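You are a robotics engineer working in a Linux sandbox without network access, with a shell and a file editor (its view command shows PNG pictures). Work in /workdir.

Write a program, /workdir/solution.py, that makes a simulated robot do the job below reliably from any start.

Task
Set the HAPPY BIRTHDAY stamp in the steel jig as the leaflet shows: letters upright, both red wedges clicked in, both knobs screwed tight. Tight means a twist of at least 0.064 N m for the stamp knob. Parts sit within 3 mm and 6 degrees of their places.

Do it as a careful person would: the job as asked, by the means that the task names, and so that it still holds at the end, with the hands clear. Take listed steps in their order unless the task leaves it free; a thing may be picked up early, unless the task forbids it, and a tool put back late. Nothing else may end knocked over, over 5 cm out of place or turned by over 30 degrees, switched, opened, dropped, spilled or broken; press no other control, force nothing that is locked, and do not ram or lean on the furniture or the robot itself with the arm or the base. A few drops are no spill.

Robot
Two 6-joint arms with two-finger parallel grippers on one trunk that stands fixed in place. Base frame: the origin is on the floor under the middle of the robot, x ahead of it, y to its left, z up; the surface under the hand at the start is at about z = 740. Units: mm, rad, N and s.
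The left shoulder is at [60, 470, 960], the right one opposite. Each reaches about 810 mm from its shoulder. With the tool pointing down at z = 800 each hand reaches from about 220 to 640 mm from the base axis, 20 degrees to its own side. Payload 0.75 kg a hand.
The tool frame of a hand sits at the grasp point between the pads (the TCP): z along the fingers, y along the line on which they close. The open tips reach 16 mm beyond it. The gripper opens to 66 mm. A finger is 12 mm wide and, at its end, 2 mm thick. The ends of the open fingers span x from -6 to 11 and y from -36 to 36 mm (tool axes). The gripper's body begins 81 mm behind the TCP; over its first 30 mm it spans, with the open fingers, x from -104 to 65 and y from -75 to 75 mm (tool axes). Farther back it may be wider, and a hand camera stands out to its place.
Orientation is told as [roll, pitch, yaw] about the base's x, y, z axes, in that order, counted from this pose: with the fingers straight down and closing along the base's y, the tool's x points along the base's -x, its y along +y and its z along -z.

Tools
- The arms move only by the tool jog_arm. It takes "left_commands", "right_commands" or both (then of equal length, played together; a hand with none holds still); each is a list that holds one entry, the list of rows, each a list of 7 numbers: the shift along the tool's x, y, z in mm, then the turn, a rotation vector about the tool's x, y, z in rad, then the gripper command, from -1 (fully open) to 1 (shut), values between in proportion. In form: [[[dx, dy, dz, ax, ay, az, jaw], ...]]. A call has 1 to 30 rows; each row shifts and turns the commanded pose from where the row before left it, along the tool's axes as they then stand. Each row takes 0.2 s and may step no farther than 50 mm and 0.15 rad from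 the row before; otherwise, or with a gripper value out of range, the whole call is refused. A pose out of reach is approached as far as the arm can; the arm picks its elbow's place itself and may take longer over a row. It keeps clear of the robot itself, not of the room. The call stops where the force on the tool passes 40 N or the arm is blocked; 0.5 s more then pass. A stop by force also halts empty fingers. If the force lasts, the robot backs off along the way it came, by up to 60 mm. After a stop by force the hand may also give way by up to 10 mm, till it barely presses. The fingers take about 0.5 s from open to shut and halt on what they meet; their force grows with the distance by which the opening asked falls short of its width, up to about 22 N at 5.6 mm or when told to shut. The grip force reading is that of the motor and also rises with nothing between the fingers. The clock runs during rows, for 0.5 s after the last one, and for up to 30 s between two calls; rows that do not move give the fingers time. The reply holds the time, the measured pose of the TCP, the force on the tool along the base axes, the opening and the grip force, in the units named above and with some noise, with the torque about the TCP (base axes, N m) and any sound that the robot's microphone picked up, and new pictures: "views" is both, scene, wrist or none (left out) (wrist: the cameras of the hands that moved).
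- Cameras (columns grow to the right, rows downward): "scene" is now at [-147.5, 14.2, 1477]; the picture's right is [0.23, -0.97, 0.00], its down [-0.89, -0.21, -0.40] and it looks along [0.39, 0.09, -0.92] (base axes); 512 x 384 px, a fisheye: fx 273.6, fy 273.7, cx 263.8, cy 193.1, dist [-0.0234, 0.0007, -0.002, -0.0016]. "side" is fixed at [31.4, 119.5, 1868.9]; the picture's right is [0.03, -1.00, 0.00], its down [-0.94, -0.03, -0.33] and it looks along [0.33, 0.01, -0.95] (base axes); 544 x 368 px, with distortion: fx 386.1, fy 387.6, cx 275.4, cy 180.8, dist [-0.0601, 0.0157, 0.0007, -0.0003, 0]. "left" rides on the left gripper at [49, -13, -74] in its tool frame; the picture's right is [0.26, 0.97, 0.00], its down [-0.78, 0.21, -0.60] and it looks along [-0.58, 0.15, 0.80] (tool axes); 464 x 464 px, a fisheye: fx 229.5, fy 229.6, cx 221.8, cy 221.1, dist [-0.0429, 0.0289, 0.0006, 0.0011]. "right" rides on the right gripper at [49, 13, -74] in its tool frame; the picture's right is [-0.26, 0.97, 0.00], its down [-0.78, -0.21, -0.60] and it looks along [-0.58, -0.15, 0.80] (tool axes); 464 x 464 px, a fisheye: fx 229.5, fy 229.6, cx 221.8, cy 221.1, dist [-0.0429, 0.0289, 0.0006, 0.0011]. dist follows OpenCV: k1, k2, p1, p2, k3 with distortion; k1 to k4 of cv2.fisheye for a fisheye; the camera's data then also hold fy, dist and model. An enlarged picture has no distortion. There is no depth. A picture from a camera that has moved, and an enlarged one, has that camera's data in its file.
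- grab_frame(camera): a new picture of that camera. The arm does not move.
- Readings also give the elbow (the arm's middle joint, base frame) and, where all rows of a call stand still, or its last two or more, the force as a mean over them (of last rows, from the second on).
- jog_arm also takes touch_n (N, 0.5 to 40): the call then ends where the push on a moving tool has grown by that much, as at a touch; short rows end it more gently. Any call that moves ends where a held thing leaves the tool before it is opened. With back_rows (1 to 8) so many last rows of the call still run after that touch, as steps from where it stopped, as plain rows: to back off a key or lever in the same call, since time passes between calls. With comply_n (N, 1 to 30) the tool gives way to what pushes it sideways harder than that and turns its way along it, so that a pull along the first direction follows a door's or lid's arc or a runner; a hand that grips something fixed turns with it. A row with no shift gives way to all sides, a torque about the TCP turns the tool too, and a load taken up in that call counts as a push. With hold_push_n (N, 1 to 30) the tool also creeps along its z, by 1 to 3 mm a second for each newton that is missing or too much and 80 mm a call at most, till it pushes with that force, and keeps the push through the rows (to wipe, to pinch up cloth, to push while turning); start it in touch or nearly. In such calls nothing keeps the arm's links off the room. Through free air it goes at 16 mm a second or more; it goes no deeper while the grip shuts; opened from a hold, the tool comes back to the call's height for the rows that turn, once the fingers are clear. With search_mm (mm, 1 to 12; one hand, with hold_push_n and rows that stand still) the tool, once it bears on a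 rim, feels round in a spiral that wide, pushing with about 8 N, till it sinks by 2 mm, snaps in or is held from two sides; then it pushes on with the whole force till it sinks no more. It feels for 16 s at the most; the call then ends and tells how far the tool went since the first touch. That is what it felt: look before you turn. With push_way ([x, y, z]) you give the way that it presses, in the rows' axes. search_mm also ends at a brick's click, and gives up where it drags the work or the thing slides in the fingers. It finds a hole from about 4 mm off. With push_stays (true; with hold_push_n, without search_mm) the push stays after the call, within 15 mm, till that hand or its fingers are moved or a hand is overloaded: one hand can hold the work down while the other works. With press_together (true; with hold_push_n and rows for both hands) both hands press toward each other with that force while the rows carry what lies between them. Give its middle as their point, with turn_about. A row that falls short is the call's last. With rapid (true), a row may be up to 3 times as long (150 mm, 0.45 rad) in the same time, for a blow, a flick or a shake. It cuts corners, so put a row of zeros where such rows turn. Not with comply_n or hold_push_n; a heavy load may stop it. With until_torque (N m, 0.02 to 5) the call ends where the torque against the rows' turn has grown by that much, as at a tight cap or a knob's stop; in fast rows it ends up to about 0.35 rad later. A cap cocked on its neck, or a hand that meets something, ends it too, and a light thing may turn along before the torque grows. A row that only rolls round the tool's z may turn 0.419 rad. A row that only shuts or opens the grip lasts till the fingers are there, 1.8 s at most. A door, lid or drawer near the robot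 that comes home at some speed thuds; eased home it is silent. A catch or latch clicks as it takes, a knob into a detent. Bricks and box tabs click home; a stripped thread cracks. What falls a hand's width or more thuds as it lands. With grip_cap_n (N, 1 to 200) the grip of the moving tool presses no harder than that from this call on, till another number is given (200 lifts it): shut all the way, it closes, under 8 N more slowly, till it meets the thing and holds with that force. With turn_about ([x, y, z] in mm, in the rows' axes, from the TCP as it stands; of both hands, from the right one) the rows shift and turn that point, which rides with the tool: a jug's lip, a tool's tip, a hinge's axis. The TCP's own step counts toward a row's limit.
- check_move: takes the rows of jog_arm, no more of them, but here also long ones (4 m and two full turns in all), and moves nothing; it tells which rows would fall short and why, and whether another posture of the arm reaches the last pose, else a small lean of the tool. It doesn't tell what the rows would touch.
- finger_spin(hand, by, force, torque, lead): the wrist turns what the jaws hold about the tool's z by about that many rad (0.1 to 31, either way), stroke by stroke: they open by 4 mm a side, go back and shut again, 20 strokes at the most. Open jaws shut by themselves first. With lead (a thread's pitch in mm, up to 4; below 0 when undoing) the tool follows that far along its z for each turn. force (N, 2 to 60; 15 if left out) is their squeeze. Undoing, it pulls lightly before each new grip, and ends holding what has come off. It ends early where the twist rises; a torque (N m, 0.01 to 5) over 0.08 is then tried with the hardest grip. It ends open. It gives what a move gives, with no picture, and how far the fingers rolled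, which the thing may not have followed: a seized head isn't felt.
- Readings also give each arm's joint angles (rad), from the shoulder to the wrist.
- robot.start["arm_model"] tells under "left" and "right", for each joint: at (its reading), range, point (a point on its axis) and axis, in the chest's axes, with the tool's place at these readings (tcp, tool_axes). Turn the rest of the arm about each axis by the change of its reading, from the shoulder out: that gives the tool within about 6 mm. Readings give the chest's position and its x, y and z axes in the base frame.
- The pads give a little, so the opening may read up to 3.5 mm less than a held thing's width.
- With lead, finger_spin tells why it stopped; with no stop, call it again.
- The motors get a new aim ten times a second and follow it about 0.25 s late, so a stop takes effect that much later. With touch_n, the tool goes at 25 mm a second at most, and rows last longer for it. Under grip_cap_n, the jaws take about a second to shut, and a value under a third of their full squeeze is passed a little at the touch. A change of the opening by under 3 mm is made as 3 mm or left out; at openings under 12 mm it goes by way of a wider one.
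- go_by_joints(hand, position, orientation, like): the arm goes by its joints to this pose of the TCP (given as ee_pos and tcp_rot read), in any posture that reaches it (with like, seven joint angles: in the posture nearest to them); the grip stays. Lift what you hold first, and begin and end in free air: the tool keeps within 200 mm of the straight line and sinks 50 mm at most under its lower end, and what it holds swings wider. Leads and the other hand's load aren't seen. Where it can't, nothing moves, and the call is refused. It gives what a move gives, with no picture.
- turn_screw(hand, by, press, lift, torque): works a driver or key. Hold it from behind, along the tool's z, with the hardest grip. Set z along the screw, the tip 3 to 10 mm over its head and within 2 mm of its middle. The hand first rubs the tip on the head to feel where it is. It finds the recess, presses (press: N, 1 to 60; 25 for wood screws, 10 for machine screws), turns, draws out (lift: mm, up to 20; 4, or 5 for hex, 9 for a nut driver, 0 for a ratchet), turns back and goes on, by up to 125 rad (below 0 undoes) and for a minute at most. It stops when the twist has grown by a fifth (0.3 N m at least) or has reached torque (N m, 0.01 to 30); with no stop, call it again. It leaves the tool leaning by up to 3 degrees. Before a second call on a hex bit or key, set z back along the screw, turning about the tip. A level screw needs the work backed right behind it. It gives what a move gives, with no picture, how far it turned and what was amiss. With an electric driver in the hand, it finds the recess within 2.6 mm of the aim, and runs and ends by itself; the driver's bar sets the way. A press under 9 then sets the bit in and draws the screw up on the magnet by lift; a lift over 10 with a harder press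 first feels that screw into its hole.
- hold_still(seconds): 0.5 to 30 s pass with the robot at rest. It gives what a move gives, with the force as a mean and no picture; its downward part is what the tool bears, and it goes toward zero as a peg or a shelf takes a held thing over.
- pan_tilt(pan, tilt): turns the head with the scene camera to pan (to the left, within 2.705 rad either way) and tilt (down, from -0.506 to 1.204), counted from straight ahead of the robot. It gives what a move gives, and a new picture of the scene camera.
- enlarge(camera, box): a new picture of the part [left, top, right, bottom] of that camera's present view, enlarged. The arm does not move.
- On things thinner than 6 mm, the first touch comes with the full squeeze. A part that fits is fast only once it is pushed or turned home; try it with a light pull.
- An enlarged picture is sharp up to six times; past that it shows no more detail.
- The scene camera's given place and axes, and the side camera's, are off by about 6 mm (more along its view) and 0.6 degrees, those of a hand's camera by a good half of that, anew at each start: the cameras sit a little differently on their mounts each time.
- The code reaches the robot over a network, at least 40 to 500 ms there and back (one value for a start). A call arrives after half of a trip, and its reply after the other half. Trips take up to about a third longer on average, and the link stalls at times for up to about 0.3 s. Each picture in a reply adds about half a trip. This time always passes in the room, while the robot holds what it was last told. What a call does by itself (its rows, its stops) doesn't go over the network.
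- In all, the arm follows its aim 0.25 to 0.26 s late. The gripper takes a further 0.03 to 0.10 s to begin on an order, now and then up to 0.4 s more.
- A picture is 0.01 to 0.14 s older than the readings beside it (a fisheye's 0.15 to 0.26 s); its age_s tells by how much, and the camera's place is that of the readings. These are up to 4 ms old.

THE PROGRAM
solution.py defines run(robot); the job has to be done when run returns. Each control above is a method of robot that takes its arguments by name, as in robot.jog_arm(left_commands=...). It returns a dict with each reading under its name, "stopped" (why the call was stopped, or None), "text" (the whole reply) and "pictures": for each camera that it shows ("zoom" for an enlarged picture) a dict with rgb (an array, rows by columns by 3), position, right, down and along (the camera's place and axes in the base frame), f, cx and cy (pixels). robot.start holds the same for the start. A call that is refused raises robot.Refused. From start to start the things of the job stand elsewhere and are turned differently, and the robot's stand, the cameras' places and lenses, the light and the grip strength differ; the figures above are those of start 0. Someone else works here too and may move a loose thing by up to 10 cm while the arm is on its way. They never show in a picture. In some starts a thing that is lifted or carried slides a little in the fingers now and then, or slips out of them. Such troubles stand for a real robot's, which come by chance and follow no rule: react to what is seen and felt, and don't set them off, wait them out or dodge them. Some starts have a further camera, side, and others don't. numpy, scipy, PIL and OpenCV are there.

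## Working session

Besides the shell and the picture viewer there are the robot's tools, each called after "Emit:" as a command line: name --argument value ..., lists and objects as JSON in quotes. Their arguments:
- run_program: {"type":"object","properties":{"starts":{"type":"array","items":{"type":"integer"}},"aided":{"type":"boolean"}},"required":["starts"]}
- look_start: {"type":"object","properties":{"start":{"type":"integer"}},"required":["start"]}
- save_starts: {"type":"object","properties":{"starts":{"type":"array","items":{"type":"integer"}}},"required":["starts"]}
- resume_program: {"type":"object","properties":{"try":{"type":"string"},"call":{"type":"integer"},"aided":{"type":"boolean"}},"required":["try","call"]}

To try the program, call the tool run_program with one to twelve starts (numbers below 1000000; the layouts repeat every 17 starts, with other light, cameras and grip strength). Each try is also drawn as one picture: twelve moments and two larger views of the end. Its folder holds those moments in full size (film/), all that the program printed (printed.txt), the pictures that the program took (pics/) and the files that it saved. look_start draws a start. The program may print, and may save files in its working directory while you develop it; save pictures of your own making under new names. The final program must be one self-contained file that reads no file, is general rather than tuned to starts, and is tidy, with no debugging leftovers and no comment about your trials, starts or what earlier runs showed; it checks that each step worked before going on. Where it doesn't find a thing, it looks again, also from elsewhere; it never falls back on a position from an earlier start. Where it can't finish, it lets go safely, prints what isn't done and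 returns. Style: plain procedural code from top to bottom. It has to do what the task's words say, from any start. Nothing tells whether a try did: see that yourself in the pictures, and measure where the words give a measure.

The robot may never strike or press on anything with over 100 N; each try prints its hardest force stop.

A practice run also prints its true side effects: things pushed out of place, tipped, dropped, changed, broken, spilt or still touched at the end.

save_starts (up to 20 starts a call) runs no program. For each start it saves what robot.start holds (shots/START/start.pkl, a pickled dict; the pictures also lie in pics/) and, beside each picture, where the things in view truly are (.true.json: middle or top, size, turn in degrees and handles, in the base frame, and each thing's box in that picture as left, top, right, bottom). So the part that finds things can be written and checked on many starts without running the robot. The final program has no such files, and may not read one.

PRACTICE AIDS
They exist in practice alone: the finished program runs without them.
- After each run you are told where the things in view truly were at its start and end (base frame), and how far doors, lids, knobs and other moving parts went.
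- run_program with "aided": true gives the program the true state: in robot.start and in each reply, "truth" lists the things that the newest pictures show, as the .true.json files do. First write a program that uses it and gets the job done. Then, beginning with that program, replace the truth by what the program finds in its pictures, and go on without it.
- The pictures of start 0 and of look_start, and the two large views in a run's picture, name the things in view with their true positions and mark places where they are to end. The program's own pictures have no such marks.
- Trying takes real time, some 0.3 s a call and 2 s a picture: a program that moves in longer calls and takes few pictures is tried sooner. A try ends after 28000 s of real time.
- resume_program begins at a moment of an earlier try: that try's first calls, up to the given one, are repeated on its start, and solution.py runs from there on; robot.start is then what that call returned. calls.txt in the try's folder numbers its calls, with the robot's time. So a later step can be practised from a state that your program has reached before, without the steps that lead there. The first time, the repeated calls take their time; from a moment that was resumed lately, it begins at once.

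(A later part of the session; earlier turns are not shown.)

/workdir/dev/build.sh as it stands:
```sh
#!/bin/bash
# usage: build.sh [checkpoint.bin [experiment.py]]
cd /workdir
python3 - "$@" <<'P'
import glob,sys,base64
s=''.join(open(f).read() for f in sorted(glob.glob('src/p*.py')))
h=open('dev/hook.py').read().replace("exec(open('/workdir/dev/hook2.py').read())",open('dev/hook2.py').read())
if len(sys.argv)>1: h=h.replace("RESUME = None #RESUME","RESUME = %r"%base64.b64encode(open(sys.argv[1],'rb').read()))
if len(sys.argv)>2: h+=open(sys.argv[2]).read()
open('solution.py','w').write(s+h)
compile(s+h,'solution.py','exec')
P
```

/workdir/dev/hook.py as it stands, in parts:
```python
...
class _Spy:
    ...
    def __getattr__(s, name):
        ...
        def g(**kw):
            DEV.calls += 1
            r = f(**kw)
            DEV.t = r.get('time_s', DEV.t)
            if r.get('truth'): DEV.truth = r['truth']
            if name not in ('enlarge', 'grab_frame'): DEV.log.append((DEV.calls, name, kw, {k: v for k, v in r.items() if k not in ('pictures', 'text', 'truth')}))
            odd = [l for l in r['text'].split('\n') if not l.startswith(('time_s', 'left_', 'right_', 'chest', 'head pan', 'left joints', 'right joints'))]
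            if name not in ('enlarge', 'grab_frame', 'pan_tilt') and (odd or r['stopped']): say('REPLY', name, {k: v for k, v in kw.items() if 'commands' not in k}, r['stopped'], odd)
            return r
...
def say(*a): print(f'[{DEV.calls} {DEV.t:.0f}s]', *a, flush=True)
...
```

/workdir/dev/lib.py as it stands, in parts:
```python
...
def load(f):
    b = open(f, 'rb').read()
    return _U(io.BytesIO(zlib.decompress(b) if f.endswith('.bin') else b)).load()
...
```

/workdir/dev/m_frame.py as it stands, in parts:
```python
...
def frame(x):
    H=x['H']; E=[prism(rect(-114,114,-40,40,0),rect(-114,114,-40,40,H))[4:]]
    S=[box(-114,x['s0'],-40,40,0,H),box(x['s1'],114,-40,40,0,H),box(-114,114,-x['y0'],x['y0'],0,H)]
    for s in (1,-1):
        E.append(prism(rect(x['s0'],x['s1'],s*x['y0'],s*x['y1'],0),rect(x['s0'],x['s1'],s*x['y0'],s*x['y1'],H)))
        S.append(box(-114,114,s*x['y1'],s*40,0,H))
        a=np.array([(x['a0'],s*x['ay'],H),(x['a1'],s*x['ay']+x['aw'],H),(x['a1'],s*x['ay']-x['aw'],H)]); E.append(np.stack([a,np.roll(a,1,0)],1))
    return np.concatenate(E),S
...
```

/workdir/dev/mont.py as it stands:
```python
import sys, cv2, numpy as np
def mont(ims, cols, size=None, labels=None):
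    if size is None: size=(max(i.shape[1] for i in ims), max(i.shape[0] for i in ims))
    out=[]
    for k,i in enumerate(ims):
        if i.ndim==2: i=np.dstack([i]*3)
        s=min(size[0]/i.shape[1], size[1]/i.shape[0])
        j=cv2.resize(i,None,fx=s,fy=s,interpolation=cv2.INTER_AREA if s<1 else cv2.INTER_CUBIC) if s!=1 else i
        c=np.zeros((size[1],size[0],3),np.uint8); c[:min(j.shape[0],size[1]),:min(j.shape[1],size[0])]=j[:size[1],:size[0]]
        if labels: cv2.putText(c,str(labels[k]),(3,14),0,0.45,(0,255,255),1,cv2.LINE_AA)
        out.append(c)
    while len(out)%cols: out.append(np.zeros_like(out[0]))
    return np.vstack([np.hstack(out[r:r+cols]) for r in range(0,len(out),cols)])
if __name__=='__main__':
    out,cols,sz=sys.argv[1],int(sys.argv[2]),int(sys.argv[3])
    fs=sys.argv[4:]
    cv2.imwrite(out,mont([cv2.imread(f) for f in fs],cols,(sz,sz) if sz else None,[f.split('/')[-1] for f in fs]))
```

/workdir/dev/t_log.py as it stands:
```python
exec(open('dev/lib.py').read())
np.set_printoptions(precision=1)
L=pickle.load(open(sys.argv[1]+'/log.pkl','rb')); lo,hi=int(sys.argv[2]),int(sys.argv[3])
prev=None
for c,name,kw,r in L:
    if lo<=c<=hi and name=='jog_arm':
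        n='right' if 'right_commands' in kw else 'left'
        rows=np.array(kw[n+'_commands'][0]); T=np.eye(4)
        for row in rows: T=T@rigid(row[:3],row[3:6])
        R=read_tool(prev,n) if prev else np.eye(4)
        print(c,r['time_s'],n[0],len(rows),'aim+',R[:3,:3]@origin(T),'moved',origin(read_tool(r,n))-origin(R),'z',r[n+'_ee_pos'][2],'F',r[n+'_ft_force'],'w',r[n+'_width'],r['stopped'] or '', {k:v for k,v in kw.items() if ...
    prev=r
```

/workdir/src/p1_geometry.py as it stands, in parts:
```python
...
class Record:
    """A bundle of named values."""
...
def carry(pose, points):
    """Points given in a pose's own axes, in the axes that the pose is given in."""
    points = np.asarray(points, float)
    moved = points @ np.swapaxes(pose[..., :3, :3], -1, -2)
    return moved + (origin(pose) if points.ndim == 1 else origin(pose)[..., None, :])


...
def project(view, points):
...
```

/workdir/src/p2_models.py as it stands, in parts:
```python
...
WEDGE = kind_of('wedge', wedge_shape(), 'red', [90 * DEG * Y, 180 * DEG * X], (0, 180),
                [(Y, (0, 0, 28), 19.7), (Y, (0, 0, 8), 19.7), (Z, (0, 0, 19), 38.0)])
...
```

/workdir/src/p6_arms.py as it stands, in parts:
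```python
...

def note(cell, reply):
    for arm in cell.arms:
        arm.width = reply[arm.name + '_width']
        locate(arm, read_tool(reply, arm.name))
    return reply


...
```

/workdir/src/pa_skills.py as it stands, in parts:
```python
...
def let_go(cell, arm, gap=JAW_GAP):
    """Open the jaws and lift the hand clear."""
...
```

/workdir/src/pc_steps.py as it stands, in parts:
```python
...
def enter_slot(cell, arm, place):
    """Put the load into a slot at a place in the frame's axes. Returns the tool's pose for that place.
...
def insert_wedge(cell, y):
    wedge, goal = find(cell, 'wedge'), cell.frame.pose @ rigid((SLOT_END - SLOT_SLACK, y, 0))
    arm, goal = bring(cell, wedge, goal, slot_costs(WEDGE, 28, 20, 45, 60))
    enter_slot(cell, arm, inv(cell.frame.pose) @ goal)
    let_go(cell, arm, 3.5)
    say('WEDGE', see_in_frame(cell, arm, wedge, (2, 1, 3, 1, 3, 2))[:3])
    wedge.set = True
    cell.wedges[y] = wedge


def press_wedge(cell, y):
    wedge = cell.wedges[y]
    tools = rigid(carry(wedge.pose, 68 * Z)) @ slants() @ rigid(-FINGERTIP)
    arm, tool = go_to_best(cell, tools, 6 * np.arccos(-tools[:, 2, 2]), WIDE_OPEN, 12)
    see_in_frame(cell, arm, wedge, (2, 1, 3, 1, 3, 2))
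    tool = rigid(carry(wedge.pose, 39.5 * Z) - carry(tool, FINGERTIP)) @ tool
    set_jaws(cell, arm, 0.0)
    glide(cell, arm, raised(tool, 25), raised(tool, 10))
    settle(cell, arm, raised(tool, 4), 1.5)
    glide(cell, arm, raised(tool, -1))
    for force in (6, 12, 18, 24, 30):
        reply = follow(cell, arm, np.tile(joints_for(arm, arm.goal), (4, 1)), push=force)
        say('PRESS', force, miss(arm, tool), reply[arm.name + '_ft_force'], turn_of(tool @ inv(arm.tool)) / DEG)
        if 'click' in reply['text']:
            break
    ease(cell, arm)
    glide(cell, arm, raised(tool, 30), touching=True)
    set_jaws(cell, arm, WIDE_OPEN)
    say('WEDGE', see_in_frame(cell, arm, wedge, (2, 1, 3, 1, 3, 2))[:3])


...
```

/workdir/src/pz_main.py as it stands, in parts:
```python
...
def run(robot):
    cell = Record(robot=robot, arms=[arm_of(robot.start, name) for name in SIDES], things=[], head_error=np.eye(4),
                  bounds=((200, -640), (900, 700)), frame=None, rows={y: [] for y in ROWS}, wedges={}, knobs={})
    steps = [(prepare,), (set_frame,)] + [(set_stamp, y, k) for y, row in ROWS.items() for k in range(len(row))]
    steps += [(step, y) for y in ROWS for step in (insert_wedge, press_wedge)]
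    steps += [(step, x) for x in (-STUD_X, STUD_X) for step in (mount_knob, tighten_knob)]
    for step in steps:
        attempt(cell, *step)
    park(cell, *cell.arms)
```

View /tmp/m.png

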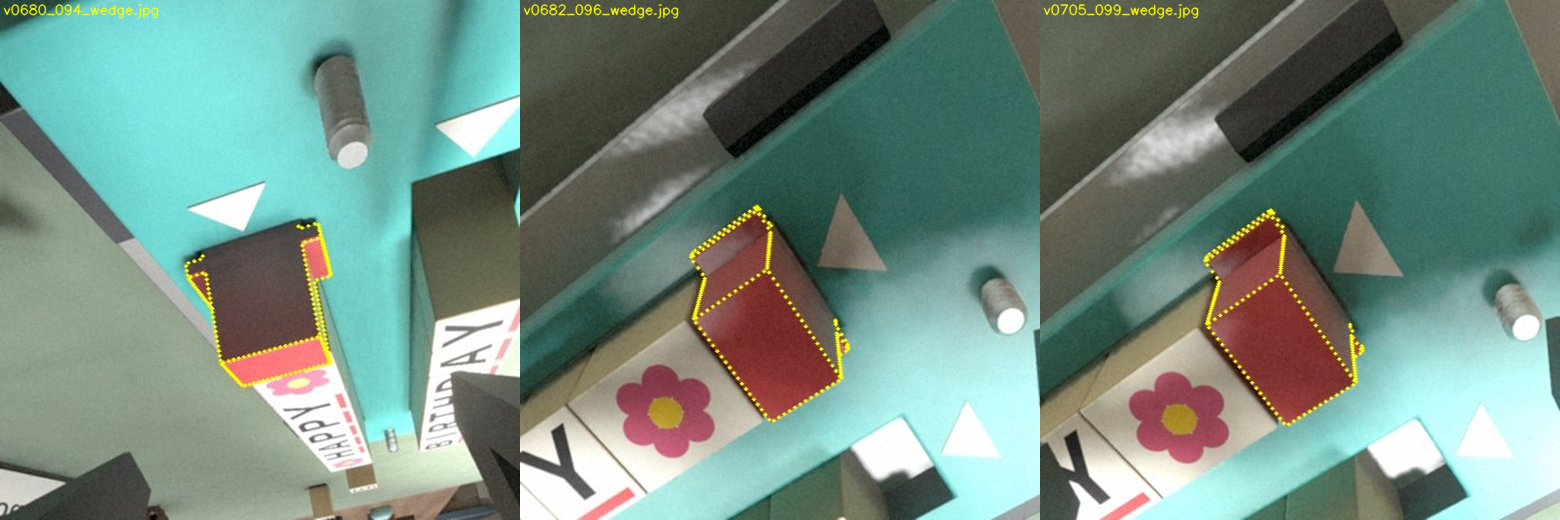

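```bash
cd /workdir && python3 - <<'P'
import re
def sub(f,a,b):
    s=open(f).read(); assert s.count(a)==1,(f,a,s.count(a)); open(f,'w').write(s.replace(a,b))
sub('src/p6_arms.py',"""def note(cell, reply):
""","""def note(cell, reply):
    cell.clicks += any(sound in str(reply.get('heard')) for sound in ('snap', 'click'))
""")
sub('src/pc_steps.py',"""    for force in (6, 12, 18, 24, 30):""","""    for force in (6, 11, 16, 21):""")
sub('src/pc_steps.py',"""        if 'click' in reply['text']:""","""        if cell.clicks:""")
sub('src/pc_steps.py',"""    enter_slot(cell, arm, inv(cell.frame.pose) @ goal)
    let_go(cell, arm, 3.5)
    say('WEDGE'""","""    cell.clicks = 0
    enter_slot(cell, arm, inv(cell.frame.pose) @ goal)
    let_go(cell, arm, 3.5)
    say('WEDGE'""")
sub('src/pz_main.py',"wedges={}, knobs={})","wedges={}, knobs={}, clicks=0)")
sub('dev/hook.py',"if not l.startswith(('time_s',","if not l.startswith(('stops so far', 'time_s',")
P
dev/build.sh runs/020_start0/ck0680_19.bin; cat runs/020_start0/calls.txt | sed -n '1,3p;405,412p' | cut -c1-150
```

```text
1 1.3 s pan_tilt
2 4.3 s jog_arm
3 7.3 s jog_arm
405 788.0 s enlarge
406 789.8 s jog_arm
407 791.5 s jog_arm
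408 793.0 s jog_arm
409 794.5 s jog_arm
410 795.8 s jog_arm
411 797.1 s jog_arm
412 798.4 s jog_arm
```

Emit:
resume_program --try "020_start0" --call 680

```text
start 0: the program ran to its end; ended at 1569 s after 165 calls; force stops 3, the hardest at 46 N; side effects: none; picture: runs/021_start0/film.png
truly, at the start (base frame, mm): stamp frame middle [587.0, -183.0, 754.0], turned -84.0 degrees; flower stamp middle [552.0, 87.0, 758.0], turned 15.0 degrees; letter h stamp middle [320.0, -451.0, 758.0], turned -106.0 degrees; letter a stamp middle [310.0, -364.0, 758.0], turned -36.0 degrees; letter p stamp middle [341.0, -79.0, 758.0], turned -2.0 degrees; letter p stamp middle [457.0, 260.0, 758.0], turned -176.0 degrees; letter y stamp middle [511.0, 238.0, 758.0], turned -146.0 degrees; flower stamp middle [476.0, -264.0, 758.0], turned 123.0 degrees; letter b stamp middle [419.0, -237.0, 758.0], turned 132.0 degrees; letter i stamp middle [612.0, 127.0, 758.0], turned 81.0 degrees; letter r stamp middle [651.0, 182.0, 758.0], turned -177.0 degrees; letter t stamp middle [404.0, 212.0, 758.0], turned 139.0 degrees; letter h stamp middle [390.0, 154.0, 758.0], turned -175.0 degrees; letter d stamp middle [642.0, 353.0, 758.0], turned 180.0 degrees; letter a stamp middle [535.0, -1.0, 758.0], turned -170.0 degrees; letter y stamp middle [608.0, 50.0, 758.0], turned 114.0 degrees
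truly, at the end (base frame, mm): stamp frame middle [452.0, -33.0, 762.0], turned -90.0 degrees; flower stamp middle [473.0, -77.0, 766.0], turned -90.0 degrees; letter h stamp middle [473.0, 7.0, 766.0], turned -90.0 degrees; letter a stamp middle [473.0, -9.0, 766.0], turned -90.0 degrees; letter p stamp middle [473.0, -41.0, 766.0], turned -90.0 degrees; letter p stamp middle [473.0, -25.0, 766.0], turned -90.0 degrees; letter y stamp middle [473.0, -57.0, 766.0], turned -90.0 degrees; flower stamp middle [473.0, 27.0, 766.0], turned -90.0 degrees; letter b stamp middle [431.0, 31.0, 766.0], turned -90.0 degrees; letter i stamp middle [431.0, 15.0, 766.0], turned -90.0 degrees; letter r stamp middle [431.0, -2.0, 766.0], turned -90.0 degrees; letter t stamp middle [432.0, -18.0, 766.0], turned -90.0 degrees; letter h stamp middle [432.0, -34.0, 766.0], turned -90.0 degrees; letter d stamp middle [432.0, -50.0, 766.0], turned -90.0 degrees; letter a stamp middle [432.0, -66.0, 766.0], turned -90.0 degrees; letter y stamp middle [432.0, -82.0, 766.0], turned -90.0 degrees
1 miss [ 0.49 -0.2  -8.4 ] [-0.77 -0.4  -0.29] [-13.1, -12.4, 17.2]
[803 1500s]   fit r frame share 0.73 [-0.06 -0.2  -0.35] [-0.11 -0.42 -0.02] z 8.1 w 65.8
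[803 1500s]   fit r wedge share 0.46 [ 5.5  -0.12 -0.45] [ 1.44 -4.2  -1.29] z 16.0 w 65.8
[803 1500s] WEDGE [[  1.     0.02  -0.06  70.72]
 [ -0.02   1.     0.   -21.34]
 [  0.06  -0.     1.     8.31]]
[803 1500s] STEP 21 press_wedge -21.0
[805 1505s]   fit r frame share 0.67 [-0.36 -0.53  0.35] [ 0.03  0.22 -0.15] z 8.5 w 65.8
[805 1505s]   fit r wedge share 0.30 [ 1.01 -0.7   6.65] [ 0.75 -1.31  1.77] z 22.7 w 65.8
[805 1505s] TROUBLE the wedge is not seen in its place
[813 1511s] survey {'leaflet': 0, 'jig': 0, 'frame': 0, 'wedge': 0, 'knob': 2} EKL (array([ 222., -646.]), array([930., 578.]))
[815 1521s]   fit r frame share 0.70 [-0.09  0.15 -0.54] [-0.    0.14  0.02] z 7.9 w 65.8
[815 1521s]   fit r wedge share 0.26 [-1.01 -0.97  4.51] [-0.42  4.61  1.38] z 20.5 w 65.8
[815 1521s] TROUBLE the wedge is not seen in its place
[823 1527s] survey {'leaflet': 0, 'jig': 0, 'frame': 0, 'wedge': 0, 'knob': 2} EKL (array([ 222., -646.]), array([930., 578.]))
[825 1537s]   fit r frame share 0.69 [ 0.36 -0.03  0.35] [ 0.1  -0.12 -0.08] z 8.3 w 65.8
[825 1537s]   fit r wedge share 0.26 [-0.76 -0.83  5.69] [0.1  5.03 1.08] z 21.7 w 65.8
[825 1537s] TROUBLE the wedge is not seen in its place
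[833 1543s] survey {'leaflet': 0, 'jig': 0, 'frame': 0, 'wedge': 0, 'knob': 2} EKL (array([ 222., -646.]), array([930., 578.]))
[835 1553s]   fit r frame share 0.67 [-0.12  0.05 -0.14] [-0.04 -0.03  0.02] z 8.1 w 65.8
[835 1553s]   fit r wedge share 0.27 [ 1.15 -0.23  7.14] [-1.73  0.91  2.28] z 23.1 w 65.8
[835 1553s] TROUBLE the wedge is not seen in its place
[843 1559s] survey {'leaflet': 0, 'jig': 0, 'frame': 0, 'wedge': 0, 'knob': 2} EKL (array([ 222., -646.]), array([930., 578.]))
[845 1569s]   fit r frame share 0.67 [ 0.03 -0.02  0.13] [ 0.01 -0.02 -0.01] z 8.2 w 65.8
[845 1569s]   fit r wedge share 0.28 [-0.94 -0.41  3.41] [0.78 3.93 1.53] z 19.4 w 65.8
[845 1569s] TROUBLE the wedge is not seen in its place
Traceback (most recent call last):
  File "solution.py", line 1740, in run
    _run(_Spy(robot))
    ~~~~^^^^^^^^^^^^^
  File "solution.py", line 1629, in run
    attempt(cell, *step)
    ~~~~~~~^^^^^^^^^^^^^
  File "solution.py", line 1715, in attempt
    return _attempt(cell, step, *a)
  File "solution.py", line 1619, in attempt
    raise SystemError('gave up')
SystemError: gave up
[845 1569s] end; real 372 s
```

```bash
cd /workdir && head -90 runs/021_start0/printed.txt | cut -c1-200; ls runs/021_start0/ | head -80
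```

```text
[680 0s] STEP 19 press_wedge 21.0
[682 1301s]   fit r frame share 0.62 [-1.24 -1.95 -0.41] [-0.08  1.19 -0.2 ] z 6.8 w 65.8
[682 1301s]   fit r wedge share 0.65 [ 1.38 -1.   -0.86] [-0.1  -0.37  0.04] z 7.5 w 65.8
[687 1309s] REPLY jog_arm {} None ['heard: snap']
[687 1309s] PRESS 6 [-0.26  0.8  -0.69] [9.1, 7.2, 15.7] [-0.34  0.17  0.04]
[691 1315s]   fit r frame share 0.59 [ 0.17 -0.15 -0.22] [-0.12  0.29 -0.02] z 6.6 w 65.8
[691 1315s]   fit r wedge share 0.69 [-0.02  0.32 -1.35] [ 0.43 -0.13  0.15] z 6.1 w 65.8
[691 1315s] WEDGE [[ 1.    0.   -0.   64.39]
 [-0.    1.   -0.02 21.92]
 [ 0.    0.02  1.    0.12]]
[691 1315s] STEP 20 insert_wedge -21.0
[691 1315s] PLAN wedge None [ 408. -390.] ('right', 'tilt 0', np.float64(38.0), 4.5, False, array([ 309., -149.]), 9.6)
[694 1324s]   fit r wedge share 0.90 [-0.56 -1.64 -2.8 ] [-0.28  0.06  0.28] z 3.5 w 65.8
[701 1336s]   fit r wedgeH share 0.95 [ 0.98 -0.24 -0.46] [ 1.02 -0.12 -0.18] z 60.4 w 36.5
[703 1339s]   fit r wedgeH share 0.93 [ 0.23 -0.12  2.42] [ 0.23 -2.5   0.5 ] z 55.8 w 36.5
[710 1352s] PLAN wedge None [ 309. -149.] ('right', 'tilt 45', np.float64(19.7), 4.5, True, array([432., -99.]), 5.8)
[712 1356s]   fit r wedge share 0.74 [-1.56  2.07 -3.28] [ 0.06 -0.75  0.33] z 3.3 w 66.1
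[719 1367s] REPLY jog_arm {} stopped in row 3 (right hand): the force on the tool passed its limit at 41 N (the readings are from after the stop); the commanded pose is now the measured one ['stopped 
[719 1367s] TROUBLE the right arm was stopped: stopped in row 3 (right hand): the force on the tool passed its limit at 41 N (the readings are from after the stop); the commanded pose is now the measu
[731 1380s] survey {'leaflet': 0, 'jig': 0, 'frame': 0, 'wedge': 1, 'knob': 2} EKL (array([ 222., -646.]), array([930., 578.]))
[731 1380s] PLAN wedge None [ 308. -148.] ('right', 'tilt 45', np.float64(19.7), 4.5, True, array([432., -99.]), 5.8)
[733 1389s]   fit r wedge share 0.75 [-0.1   0.55 -2.72] [-0.05 -0.66  0.05] z 3.8 w 66.1
[740 1400s] REPLY jog_arm {} stopped in row 3 (right hand): the force on the tool passed its limit at 46 N (the readings are from after the stop); the commanded pose is now the measured one ['stopped 
[740 1400s] TROUBLE the right arm was stopped: stopped in row 3 (right hand): the force on the tool passed its limit at 46 N (the readings are from after the stop); the commanded pose is now the measu
[752 1413s] survey {'leaflet': 0, 'jig': 0, 'frame': 0, 'wedge': 1, 'knob': 2} EKL (array([ 222., -646.]), array([930., 578.]))
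[752 1413s] PLAN wedge None [ 308. -148.] ('right', 'tilt 45', np.float64(19.7), 4.5, True, array([432., -99.]), 5.8)
[754 1422s]   fit r wedge share 0.75 [-0.09  0.85 -2.81] [-0.13 -0.62  0.03] z 3.6 w 66.1
[762 1435s]     settle 5 [-0.92  0.59 -2.31] [-0.24  0.19  0.13]
[763 1436s] REPLY jog_arm {} stopped in row 1 (right hand): the force on the tool passed its limit at 40 N (the readings are from after the stop); the commanded pose is now the measured one ['stopped 
[763 1436s] TROUBLE the right arm was stopped: stopped in row 1 (right hand): the force on the tool passed its limit at 40 N (the readings are from after the stop); the commanded pose is now the measu
[775 1448s] survey {'leaflet': 0, 'jig': 0, 'frame': 0, 'wedge': 1, 'knob': 2} EKL (array([ 222., -646.]), array([930., 578.]))
[775 1448s] PLAN wedge None [ 302. -184.] ('right', 'tilt 40', np.float64(19.7), 4.5, True, array([432., -99.]), 6.2)
[777 1457s]   fit r wedge share 0.60 [ 0.6  -0.08  0.32] [-0.26 -2.21 -0.29] z 6.8 w 65.5
[784 1469s]   fit r wedgeH share 0.51 [ 0.62 -0.73  1.74] [-0.32  1.32 -0.66] z 58.5 w 18.6
[786 1474s]   fit r wedgeH share 0.77 [-0.35 -0.25  3.13] [1.71 8.49 0.75] z 57.3 w 18.6
[786 1474s]   fit r frame share 0.93 [1.07 0.3  1.65] [ 0.09 -0.69  0.06] z 8.2 w 18.6
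[791 1482s]     settle 5 [-2.86  1.23 -0.51] [-0.03  0.29  0.18]
[792 1482s]   fit r wedgeH share 0.55 [-2.71  0.19  5.01] [0.92 7.53 1.08] z 35.4 w 18.6
[792 1482s]   fit r frame share 0.81 [0.3  0.92 0.23] [ 0.02 -0.03  0.02] z 8.5 w 18.6
[796 1488s]     settle 4 [ 0.35 -0.56 -0.66] [-0.15 -0.07  0.04]
[797 1492s]     glide 3 miss [ 1.19  0.97 -1.95] [ 0.2  -0.36 -0.35] [-9.7, -8.2, 8.9]
[798 1494s]     glide 1 miss [ 0.49 -0.2  -8.4 ] [-0.77 -0.4  -0.29] [-13.1, -12.4, 17.2]
[803 1500s]   fit r frame share 0.73 [-0.06 -0.2  -0.35] [-0.11 -0.42 -0.02] z 8.1 w 65.8
[803 1500s]   fit r wedge share 0.46 [ 5.5  -0.12 -0.45] [ 1.44 -4.2  -1.29] z 16.0 w 65.8
[803 1500s] WEDGE [[  1.     0.02  -0.06  70.72]
 [ -0.02   1.     0.   -21.34]
 [  0.06  -0.     1.     8.31]]
[803 1500s] STEP 21 press_wedge -21.0
[805 1505s]   fit r frame share 0.67 [-0.36 -0.53  0.35] [ 0.03  0.22 -0.15] z 8.5 w 65.8
[805 1505s]   fit r wedge share 0.30 [ 1.01 -0.7   6.65] [ 0.75 -1.31  1.77] z 22.7 w 65.8
[805 1505s] TROUBLE the wedge is not seen in its place
[813 1511s] survey {'leaflet': 0, 'jig': 0, 'frame': 0, 'wedge': 0, 'knob': 2} EKL (array([ 222., -646.]), array([930., 578.]))
[815 1521s]   fit r frame share 0.70 [-0.09  0.15 -0.54] [-0.    0.14  0.02] z 7.9 w 65.8
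[815 1521s]   fit r wedge share 0.26 [-1.01 -0.97  4.51] [-0.42  4.61  1.38] z 20.5 w 65.8
[815 1521s] TROUBLE the wedge is not seen in its place
[823 1527s] survey {'leaflet': 0, 'jig': 0, 'frame': 0, 'wedge': 0, 'knob': 2} EKL (array([ 222., -646.]), array([930., 578.]))
[825 1537s]   fit r frame share 0.69 [ 0.36 -0.03  0.35] [ 0.1  -0.12 -0.08] z 8.3 w 65.8
[825 1537s]   fit r wedge share 0.26 [-0.76 -0.83  5.69] [0.1  5.03 1.08] z 21.7 w 65.8
[825 1537s] TROUBLE the wedge is not seen in its place
[833 1543s] survey {'leaflet': 0, 'jig': 0, 'frame': 0, 'wedge': 0, 'knob': 2} EKL (array([ 222., -646.]), array([930., 578.]))
[835 1553s]   fit r frame share 0.67 [-0.12  0.05 -0.14] [-0.04 -0.03  0.02] z 8.1 w 65.8
[835 1553s]   fit r wedge share 0.27 [ 1.15 -0.23  7.14] [-1.73  0.91  2.28] z 23.1 w 65.8
[835 1553s] TROUBLE the wedge is not seen in its place
[843 1559s] survey {'leaflet': 0, 'jig': 0, 'frame': 0, 'wedge': 0, 'knob': 2} EKL (array([ 222., -646.]), array([930., 578.]))
[845 1569s]   fit r frame share 0.67 [ 0.03 -0.02  0.13] [ 0.01 -0.02 -0.01] z 8.2 w 65.8
[845 1569s]   fit r wedge share 0.28 [-0.94 -0.41  3.41] [0.78 3.93 1.53] z 19.4 w 65.8
[845 1569s] TROUBLE the wedge is not seen in its place
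Traceback (most recent call last):
  File "solution.py", line 1740, in run
    _run(_Spy(robot))
    ~~~~^^^^^^^^^^^^^
  File "solution.py", line 1629, in run
    attempt(cell, *step)
    ~~~~~~~^^^^^^^^^^^^^
  File "solution.py", line 1715, in attempt
    return _attempt(cell, step, *a)
  File "solution.py", line 1619, in attempt
    raise SystemError('gave up')
SystemError: gave up
[845 1569s] end; real 372 s
calls.txt
ck0680_19.bin
ck0691_20.bin
ck0803_21.bin
ck0845_22.bin
f0682_001.pkl
f0682_002.pkl
f0691_003.pkl
f0691_004.pkl
f0694_005.pkl
f0701_006.pkl
f0703_007.pkl
f0712_008.pkl
f0733_010.pkl
f0754_012.pkl
f0777_014.pkl
f0784_015.pkl
f0786_016.pkl
f0786_017.pkl
f0792_018.pkl
f0792_019.pkl
f0803_020.pkl
f0803_021.pkl
f0805_022.pkl
f0805_023.pkl
f0815_025.pkl
f0815_026.pkl
f0825_028.pkl
f0825_029.pkl
f0835_031.pkl
f0835_032.pkl
f0845_034.pkl
f0845_035.pkl
film
film.png
log.pkl
moves.pkl
pics
printed.txt
solution.py
v0682_001_frame.jpg
v0682_002_wedge.jpg
v0691_003_frame.jpg
v0691_004_wedge.jpg
v0694_005_wedge.jpg
v0701_006_wedgeH.jpg
v0703_007_wedgeH.jpg
v0712_008_wedge.jpg
v0731_009_survey.jpg
v0733_010_wedge.jpg
v0752_011_survey.jpg
v0754_012_wedge.jpg
v0775_013_survey.jpg
v0777_014_wedge.jpg
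v0784_015_wedgeH.jpg
v0786_016_wedgeH.jpg
v0786_017_frame.jpg
v0792_018_wedgeH.jpg
v0792_019_frame.jpg
v0803_020_frame.jpg
v0803_021_wedge.jpg
v0805_022_frame.jpg
v0805_023_wedge.jpg
v0813_024_survey.jpg
v0815_025_frame.jpg
v0815_026_wedge.jpg
v0823_027_survey.jpg
v0825_028_frame.jpg
v0825_029_wedge.jpg
v0833_030_survey.jpg
v0835_031_frame.jpg
v0835_032_wedge.jpg
v0843_033_survey.jpg
v0845_034_frame.jpg
v0845_035_wedge.jpg
```

```bash
cd /workdir/runs/021_start0 && python3 ../../dev/mont.py /tmp/m.png 4 400 v0694_005_wedge.jpg v0701_006_wedgeH.jpg v0703_007_wedgeH.jpg v0712_008_wedge.jpg v0754_012_wedge.jpg v0777_014_wedge.jpg v0784_015_wedgeH.jpg v0786_016_wedgeH.jpg v0792_018_wedgeH.jpg v0803_021_wedge.jpg v0805_023_wedge.jpg v0845_035_wedge.jpg; cd ../..; python3 dev/t_log.py runs/021_start0 692 721 | cut -c1-170
```

```text
692 1322.5 r 30 aim+ [ -54.3 -286.1    0.5] moved [ -53.6 -278.3    3.7] z 836.2 F [10.2, 3.1, -3.5] w 65.8  
693 1324.1 r 5 aim+ [-25.9 -18.3 -31.5] moved [-21.6 -18.1 -19. ] z 817.2 F [1.2, 1.3, 4.3] w 65.8  
695 1326.1 r 4 aim+ [0. 0. 0.] moved [-1.1 -0.6 -1.8] z 815.4 F [-2.1, 0.1, 2.3] w 46.7  
696 1328.4 r 8 aim+ [  0.4  -4.5 -39.4] moved [  2.1  -4.1 -39.2] z 776.2 F [1.2, -0.6, 5.0] w 46.7  
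697 1329.9 r 4 aim+ [-1.9  1.3 -9.1] moved [-1.7  1.6 -9.8] z 766.4 F [3.0, 0.1, 4.0] w 46.7  
698 1331.4 r 4 aim+ [ 1.4 -2.3 -8. ] moved [ 0.2 -1.7 -7.5] z 758.9 F [-0.3, -0.1, 4.7] w 46.7  
699 1333.1 r 4 aim+ [0. 0. 0.] moved [ 0.4 -0.5 -0.2] z 758.7 F [0.3, 0.4, 4.1] w 36.5  
700 1335.7 r 9 aim+ [ 5.9  3.5 69.4] moved [-1.   1.7 56.4] z 815.1 F [-1.0, 0.1, -8.4] w 36.5  
702 1339.3 r 13 aim+ [-87.  230.1 -12.4] moved [-79.9 229.4  -2.2] z 812.9 F [-6.9, -7.5, 1.2] w 36.5  
704 1342.4 r 10 aim+ [ -1.3  -1.7 -44.7] moved [ -0.3   0.6 -44.2] z 768.7 F [0.9, 1.7, 5.3] w 36.5  
705 1343.7 r 3 aim+ [ 2.8  4.5 -1.4] moved [ 1.3  0.9 -3.3] z 765.4 F [-5.4, -7.8, 3.1] w 36.5  
706 1345.0 r 3 aim+ [-4.8 -1.8 -6.8] moved [-1.9  0.8 -4.2] z 761.2 F [0.5, 0.8, 6.5] w 36.5  
707 1346.3 r 3 aim+ [3.1 3.3 8.9] moved [-0.2  0.   0.1] z 761.3 F [-0.7, -0.3, -0.8] w 36.5  
708 1348.0 r 4 aim+ [0. 0. 0.] moved [-0.9  0.   0. ] z 761.3 F [-0.4, -0.2, -1.7] w 47.6  
709 1350.5 r 9 aim+ [ 3.4  2.5 61.1] moved [-0.1 -0.2 52.9] z 814.2 F [0.3, -0.1, -6.9] w 47.6  
710 1352.0 r 4 aim+ [0. 0. 0.] moved [0.7 0.2 1.2] z 815.4 F [3.7, 3.0, -5.7] w 66.1  
711 1356.4 r 18 aim+ [-16.3 -26.9 -23.2] moved [-10.  -20.   -7.8] z 807.6 F [1.1, 0.9, 3.6] w 66.1  
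713 1358.4 r 4 aim+ [0. 0. 0.] moved [ 0.2 -0.3 -0.3] z 807.3 F [1.4, 0.7, 5.3] w 29.0  
714 1360.7 r 8 aim+ [ -1.1   7.4 -36.5] moved [ -2.8   3.3 -39.1] z 768.2 F [-3.8, -3.1, 6.9] w 29.0  
715 1362.2 r 4 aim+ [-0.9 -0.5 -9.1] moved [ 1.3  1.9 -7.4] z 760.8 F [1.7, -0.1, 5.8] w 29.0  
716 1363.5 r 3 aim+ [-0.5 -2.9 -1.7] moved [-2.8 -1.3 -1.3] z 759.5 F [-0.8, -1.4, 4.0] w 29.0  
717 1365.0 r 4 aim+ [ 1.5 -0.1 -8.6] moved [-0.3 -1.6 -6.4] z 753.1 F [-8.7, -11.2, 18.2] w 30.2  
718 1366.3 r 3 aim+ [ 0.4  1.9 -2.7] moved [1.6 1.1 0. ] z 753.1 F [-8.6, -18.6, 27.7] w 31.0  
719 1367.4 r 3 aim+ [-0.  -1.  -3.7] moved [-0.3 -0.2  0.1] z 753.2 F [-0.3, -2.9, 6.7] w 29.9 stopped in row 3 (right hand): the force on the tool passed its limit at 41
720 1368.7 r 3 aim+ [1.7 0.6 2.6] moved [-0.4  0.  -0.1] z 753.1 F [-1.6, -1.7, -0.3] w 29.3  
721 1370.6 r 4 aim+ [0. 0. 0.] moved [1.1 0.  0.4] z 753.5 F [1.2, 1.2, -1.8] w 40.3  
```

View /tmp/m.png

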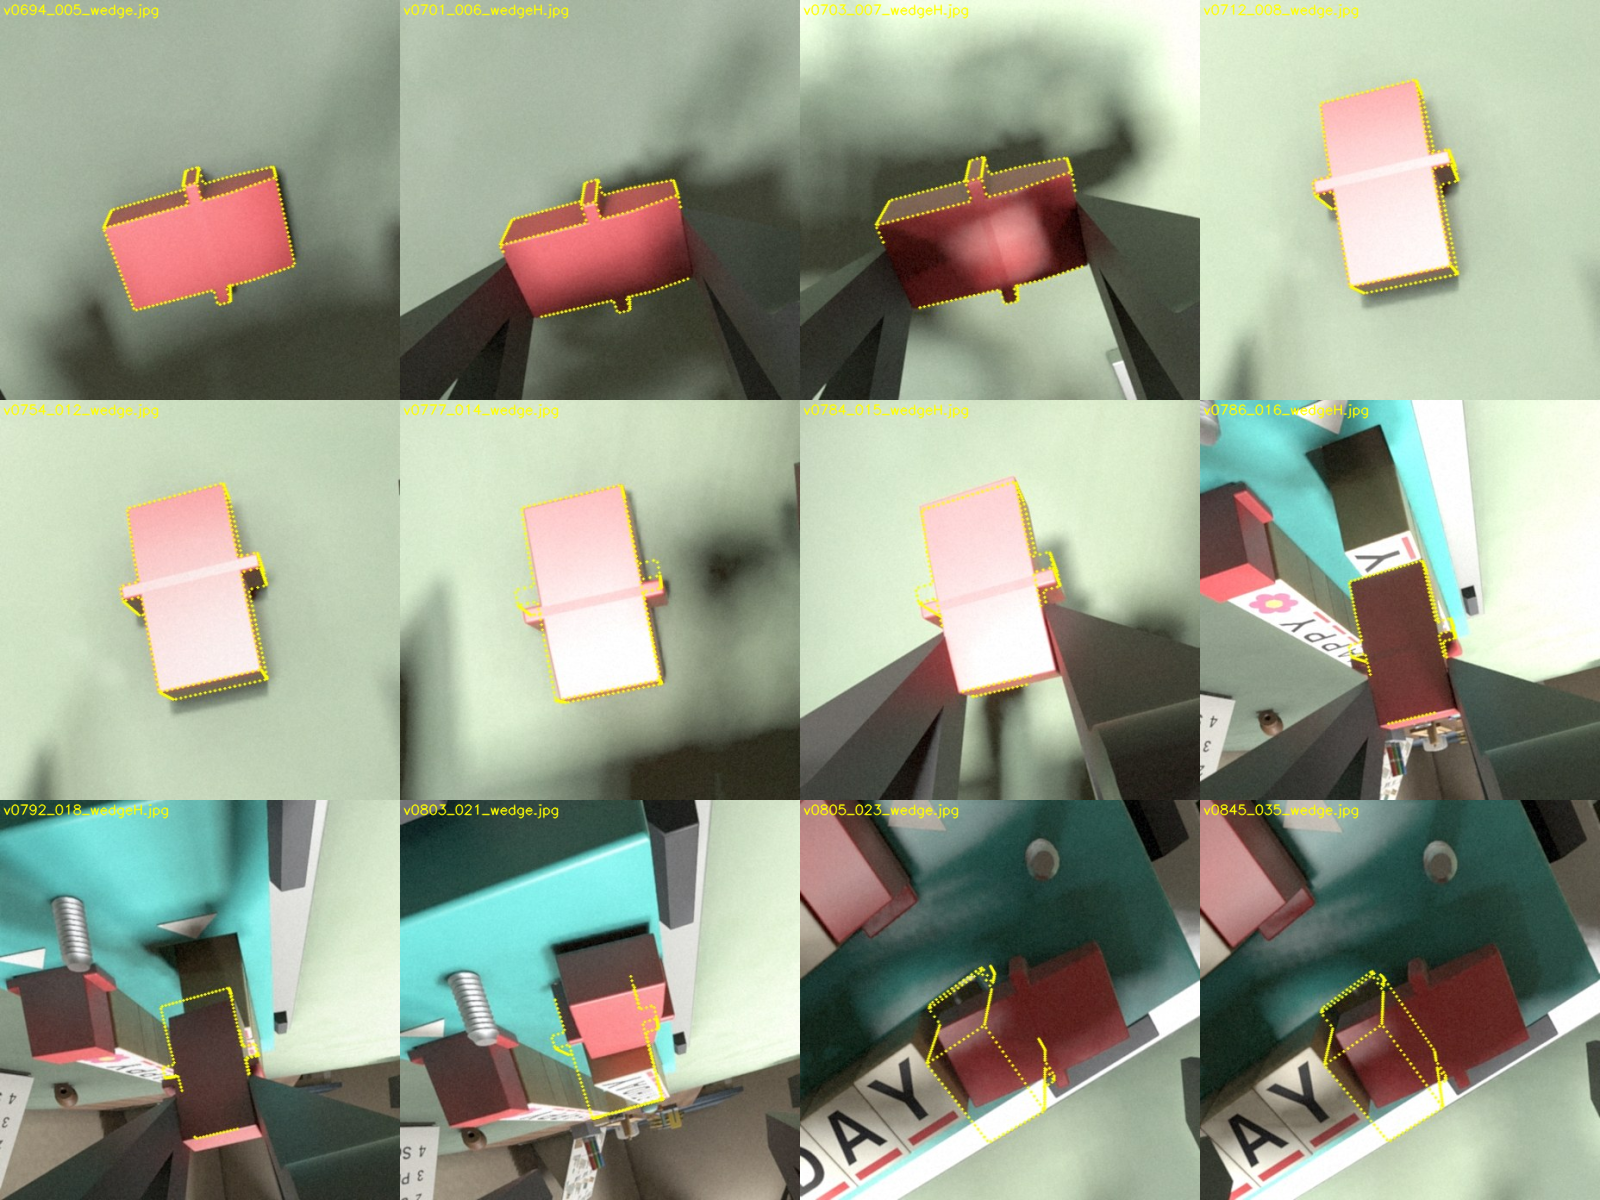

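```bash
cd /workdir && cat runs/013_start0/printed.txt runs/020_start0/printed.txt | grep -E "fit [lr] (stamp[A-Zf]|knob|wedge) " | awk '{print $4,$5,$7,$(NF-2)}' | awk '$4<5{printf "%s:%s:%s:%s  ", $1,$2,$3,$4} END{print ""}'; cat runs/01[3-9]_start0/printed.txt runs/020_start0/printed.txt | grep -E "fit [lr] (stamp[A-Zf]H|knobH|wedgeH) " | awk '{print $5, $NF}' | sed 's/stamp.H/stamp/' | sort | uniq -c; cat dev/m_rest.py | head -70
```

```text
r:stampf:0.87:0.1  r:stampH:0.83:-2.2  r:stampA:0.77:-2.5  l:stampP:0.84:-1.8  r:stampP:0.76:-0.5  r:stampP:0.87:-1.3  l:stampY:0.83:-0.9  r:stampY:0.75:-0.5  l:stampf:1.00:-2.2  r:stampf:0.07:-0.1  l:stampf:1.00:-2.3  r:stampf:0.06:-0.4  r:stampf:0.81:-0.2  r:stampB:0.80:-1.3  l:stampI:1.00:-2.2  r:stampI:0.79:-0.6  l:stampR:0.80:-1.6  r:stampR:0.80:-1.0  l:stampT:0.83:-1.7  r:stampT:0.81:-0.5  l:stampH:0.88:-2.2  r:stampH:0.78:-0.7  l:stampD:0.89:-1.9  r:stampD:0.86:-0.4  r:stampA:0.89:-1.1  l:stampY:0.94:-1.8  r:stampY:0.85:-0.4  r:wedge:0.70:3.9  
      3 knobH 26.4
      7 knobH 26.7
      4 stamp 15.1
     61 stamp 19.1
      3 wedgeH 18.6
from meas import *
J=zooms('006_start0','j')
L=pickle.load(open('runs/003_start0/log.pkl','rb'))
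go=None;Z=[]
for e in L:
    if e[0]=='go': go=e[4]
    elif e[1]=='right' and e[2] is not None: Z.append(fixed(e[3]['pictures']['zoom'],go))
J.append(Z[4])
def jig(x):
    H=x['H']; E=[prism(rect(-x['L'],x['L'],-x['W'],x['W'],0),rect(-x['L'],x['L'],-x['W'],x['W'],H))]
    S=[box(-x['L'],x['L'],-x['W'],x['W'],0,H)]
    def block(g,f):
        prof=[(g,H),(g,H+x['h1']),(g+x['ch'],H+x['h']),(g+x['th'],H+x['h']),(g+x['th'],H)]
        a=[f(-x['bl'],u,z) for u,z in prof]; b=[f(x['bl'],u,z) for u,z in prof]
        E.append(prism(a,b)); S.append(np.array(a+b))
    for s in(1,-1):
        for t in(1,-1): block(x['gy'],lambda l,u,z:(t*x['bx']+l,s*u,z))
        block(x['gx'],lambda l,u,z:(s*u,l,z))
    return np.concatenate(E),S
x0=dict(x=452.2,y=-31.5,z=739.5,yaw=-90,H=8,L=127.5,W=53.3,h1=5,h=8,ch=2.5,th=8,bl=15,bx=85,gy=40.8,gx=114.8)
x,C=measure(jig,x0,[k for k in x0 if k not in('L','z')],J,spacing=1.5,Ws=(6,5,4,3,2,2),slack=(0.3,0.002),out='pics/a.png')
K=zooms('006_start0','k')+[Z[5]]
print('hole',on_plane(K[1],(266,1085-928),750),'top',on_plane(K[2],(582-464,1235-928),752),on_plane(K[2],(826-464,1158-928),750))
a=on_plane(K[1],(266,1085-928),750); b=on_plane(K[2],(582-464,1235-928),752); v=b-a
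# silhouettes
import scipy.optimize as so
def sil(x,p):
    R=rz(np.radians(x['yaw']))@ry(np.radians(90+x['pitch'])); t=np.array([x['x'],x['y'],x['z']]); c=(p['position']-t)@R
    prof=np.array([(0,x['r0']),(x['z1'],x['r1']),(x['z2'],x['r2']),(x['z3'],x['r3']),(x['z4'],x['r3']),(x['z5'],x['r5'])])
    return R,t,c,prof
def pts(x,p,u,ang):
    R,t,c,prof=sil(x,p); out=[];tan=[]
    for (z0,r0),(z1,r1) in zip(prof,prof[1:]):
        m=(r1-r0)/(z1-z0); cs=np.clip((r0+m*(c[2]-z0))/np.hypot(c[0],c[1]),-1,1)
        for s in(1,-1):
            a=np.arctan2(c[1],c[0])+s*np.arccos(cs); r=r0+(r1-r0)*u
            out.append(np.c_[r*np.cos(a),r*np.sin(a),z0+(z1-z0)*u]); tan.append(np.tile([m*np.cos(a),m*np.sin(a),1],(len(u),1)))
    for z,r in prof:
        out.append(np.c_[r*np.cos(ang),r*np.sin(ang),z+0*ang]); tan.append(np.c_[-np.sin(ang),np.cos(ang),0*ang])
    return np.concatenate(out)@R.T+t,np.concatenate(tan)@R.T
x=dict(x=a[0],y=a[1],z=750,yaw=np.degrees(np.arctan2(v[1],v[0])),pitch=-5,r0=11,z1=1.5,r1=10.9,z2=22,r2=8.2,z3=29.5,r3=14.1,z4=41.5,z5=46.5,r5=9); x.update(x=264.5,y=-36.6,z=749.8,yaw=1.1,pitch=-6,r0=10); names=list(x); x00=dict(x)
u=np.linspace(.15,.85,6); ang=np.arange(36)*np.pi/18
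cams=np.zeros((len(K),6))
for W in (8,6,5,3,3):
    obs=[]
    for k,p in enumerate(K):
        p2=moved(p,cams[k]); P,T=pts(x,p2,u,ang); R,t,c,prof=sil(x,p2)
        S=[hull(np.array([(r*np.cos(a),r*np.sin(a),z) for z,r in prof[i:i+2] for a in ang])@R.T+t) for i in range(5)]
        uv=project(p2,P); tv=project(p2,P+.1*T)-uv; tv/=np.linalg.norm(tv,axis=1,keepdims=True)
        j=np.flatnonzero(~hidden(p2['position'],P,S)); U,n,ok=find_edges(p,uv[j],tv[j],W,3); obs.append((j[ok],U[ok],n[ok]))
    def res(z):
        y=dict(zip(names,z)); c=z[len(names):].reshape(-1,6)
        return np.r_[np.concatenate([((project(moved(p,c[k]),pts(y,moved(p,c[k]),u,ang)[0][j])-U)*n).sum(1)/.5 for k,(p,(j,U,n)) in enumerate(zip(K,obs))]),(c/np.repeat([.7,.004],3)).ravel(),z[:len(names)]-list(x00.values())]
    r=least_squares(res,np.r_[list(x.values()),cams.ravel()],loss='cauchy',f_scale=max(1,W/3),x_scale='jac'); x=dict(zip(names,r.x)); cams=r.x[len(names):].reshape(-1,6)
print({k:round(float(v),2) for k,v in x.items()})
ims=[]
for k,p in enumerate(K):
    im=(255*(p['rgb'][...,::-1]/255.)**0.7).astype(np.uint8).copy(); p2=moved(p,cams[k])
    for w in project(p2,pts(x,p2,u,ang)[0][obs[k][0]]): cv2.circle(im,tuple(np.round(w*16).astype(int)),16,(0,255,255),-1,cv2.LINE_AA,4)
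    ims.append(im)
cv2.imwrite('pics/a.png',np.vstack([cv2.imread('pics/a.png')[:,:1600],mont(ims,4,(400,400))]))
```

```bash
cd /workdir && cat > dev/v13.py <<'P'
exec(open('dev/lib.py').read())
def shot(f):
    png,v,name,sign,pose,spread,axes,screens,p,share=load(f)
    view=Record(**v); view.rgb=cv2.imdecode(png,1)
    return view,pose,spread,axes,screens,p,share
if __name__=='__main__':
    ims=[]
    for f in ['runs/021_start0/f0694_005.pkl','runs/021_start0/f0712_008.pkl','runs/021_start0/f0845_035.pkl','runs/021_start0/f0691_004.pkl']:
        view,pose,spread,axes,screens,p,share=shot(f)
        c=project(view,carry(p,WEDGE.shape.middle)).astype(int)
        im=(255*(view.rgb[...,::-1]/255.)**0.9).astype(np.uint8)
        h=190; im=cv2.getRectSubPix(im,(2*h,2*h),(float(c[0]+(60 if '845' in f else 0)),float(c[1])))
        ims.append(im); print(view.rgb.shape,view.focal)
    cv2.imwrite('/tmp/m.png',mont(ims,2,(700,700)))
P
python3 dev/v13.py
```

```text
(464, 464, 3) [756.8 756.8]
(464, 464, 3) [898. 898.]
(464, 464, 3) [668.5 668.5]
(464, 464, 3) [752.6 752.6]
```

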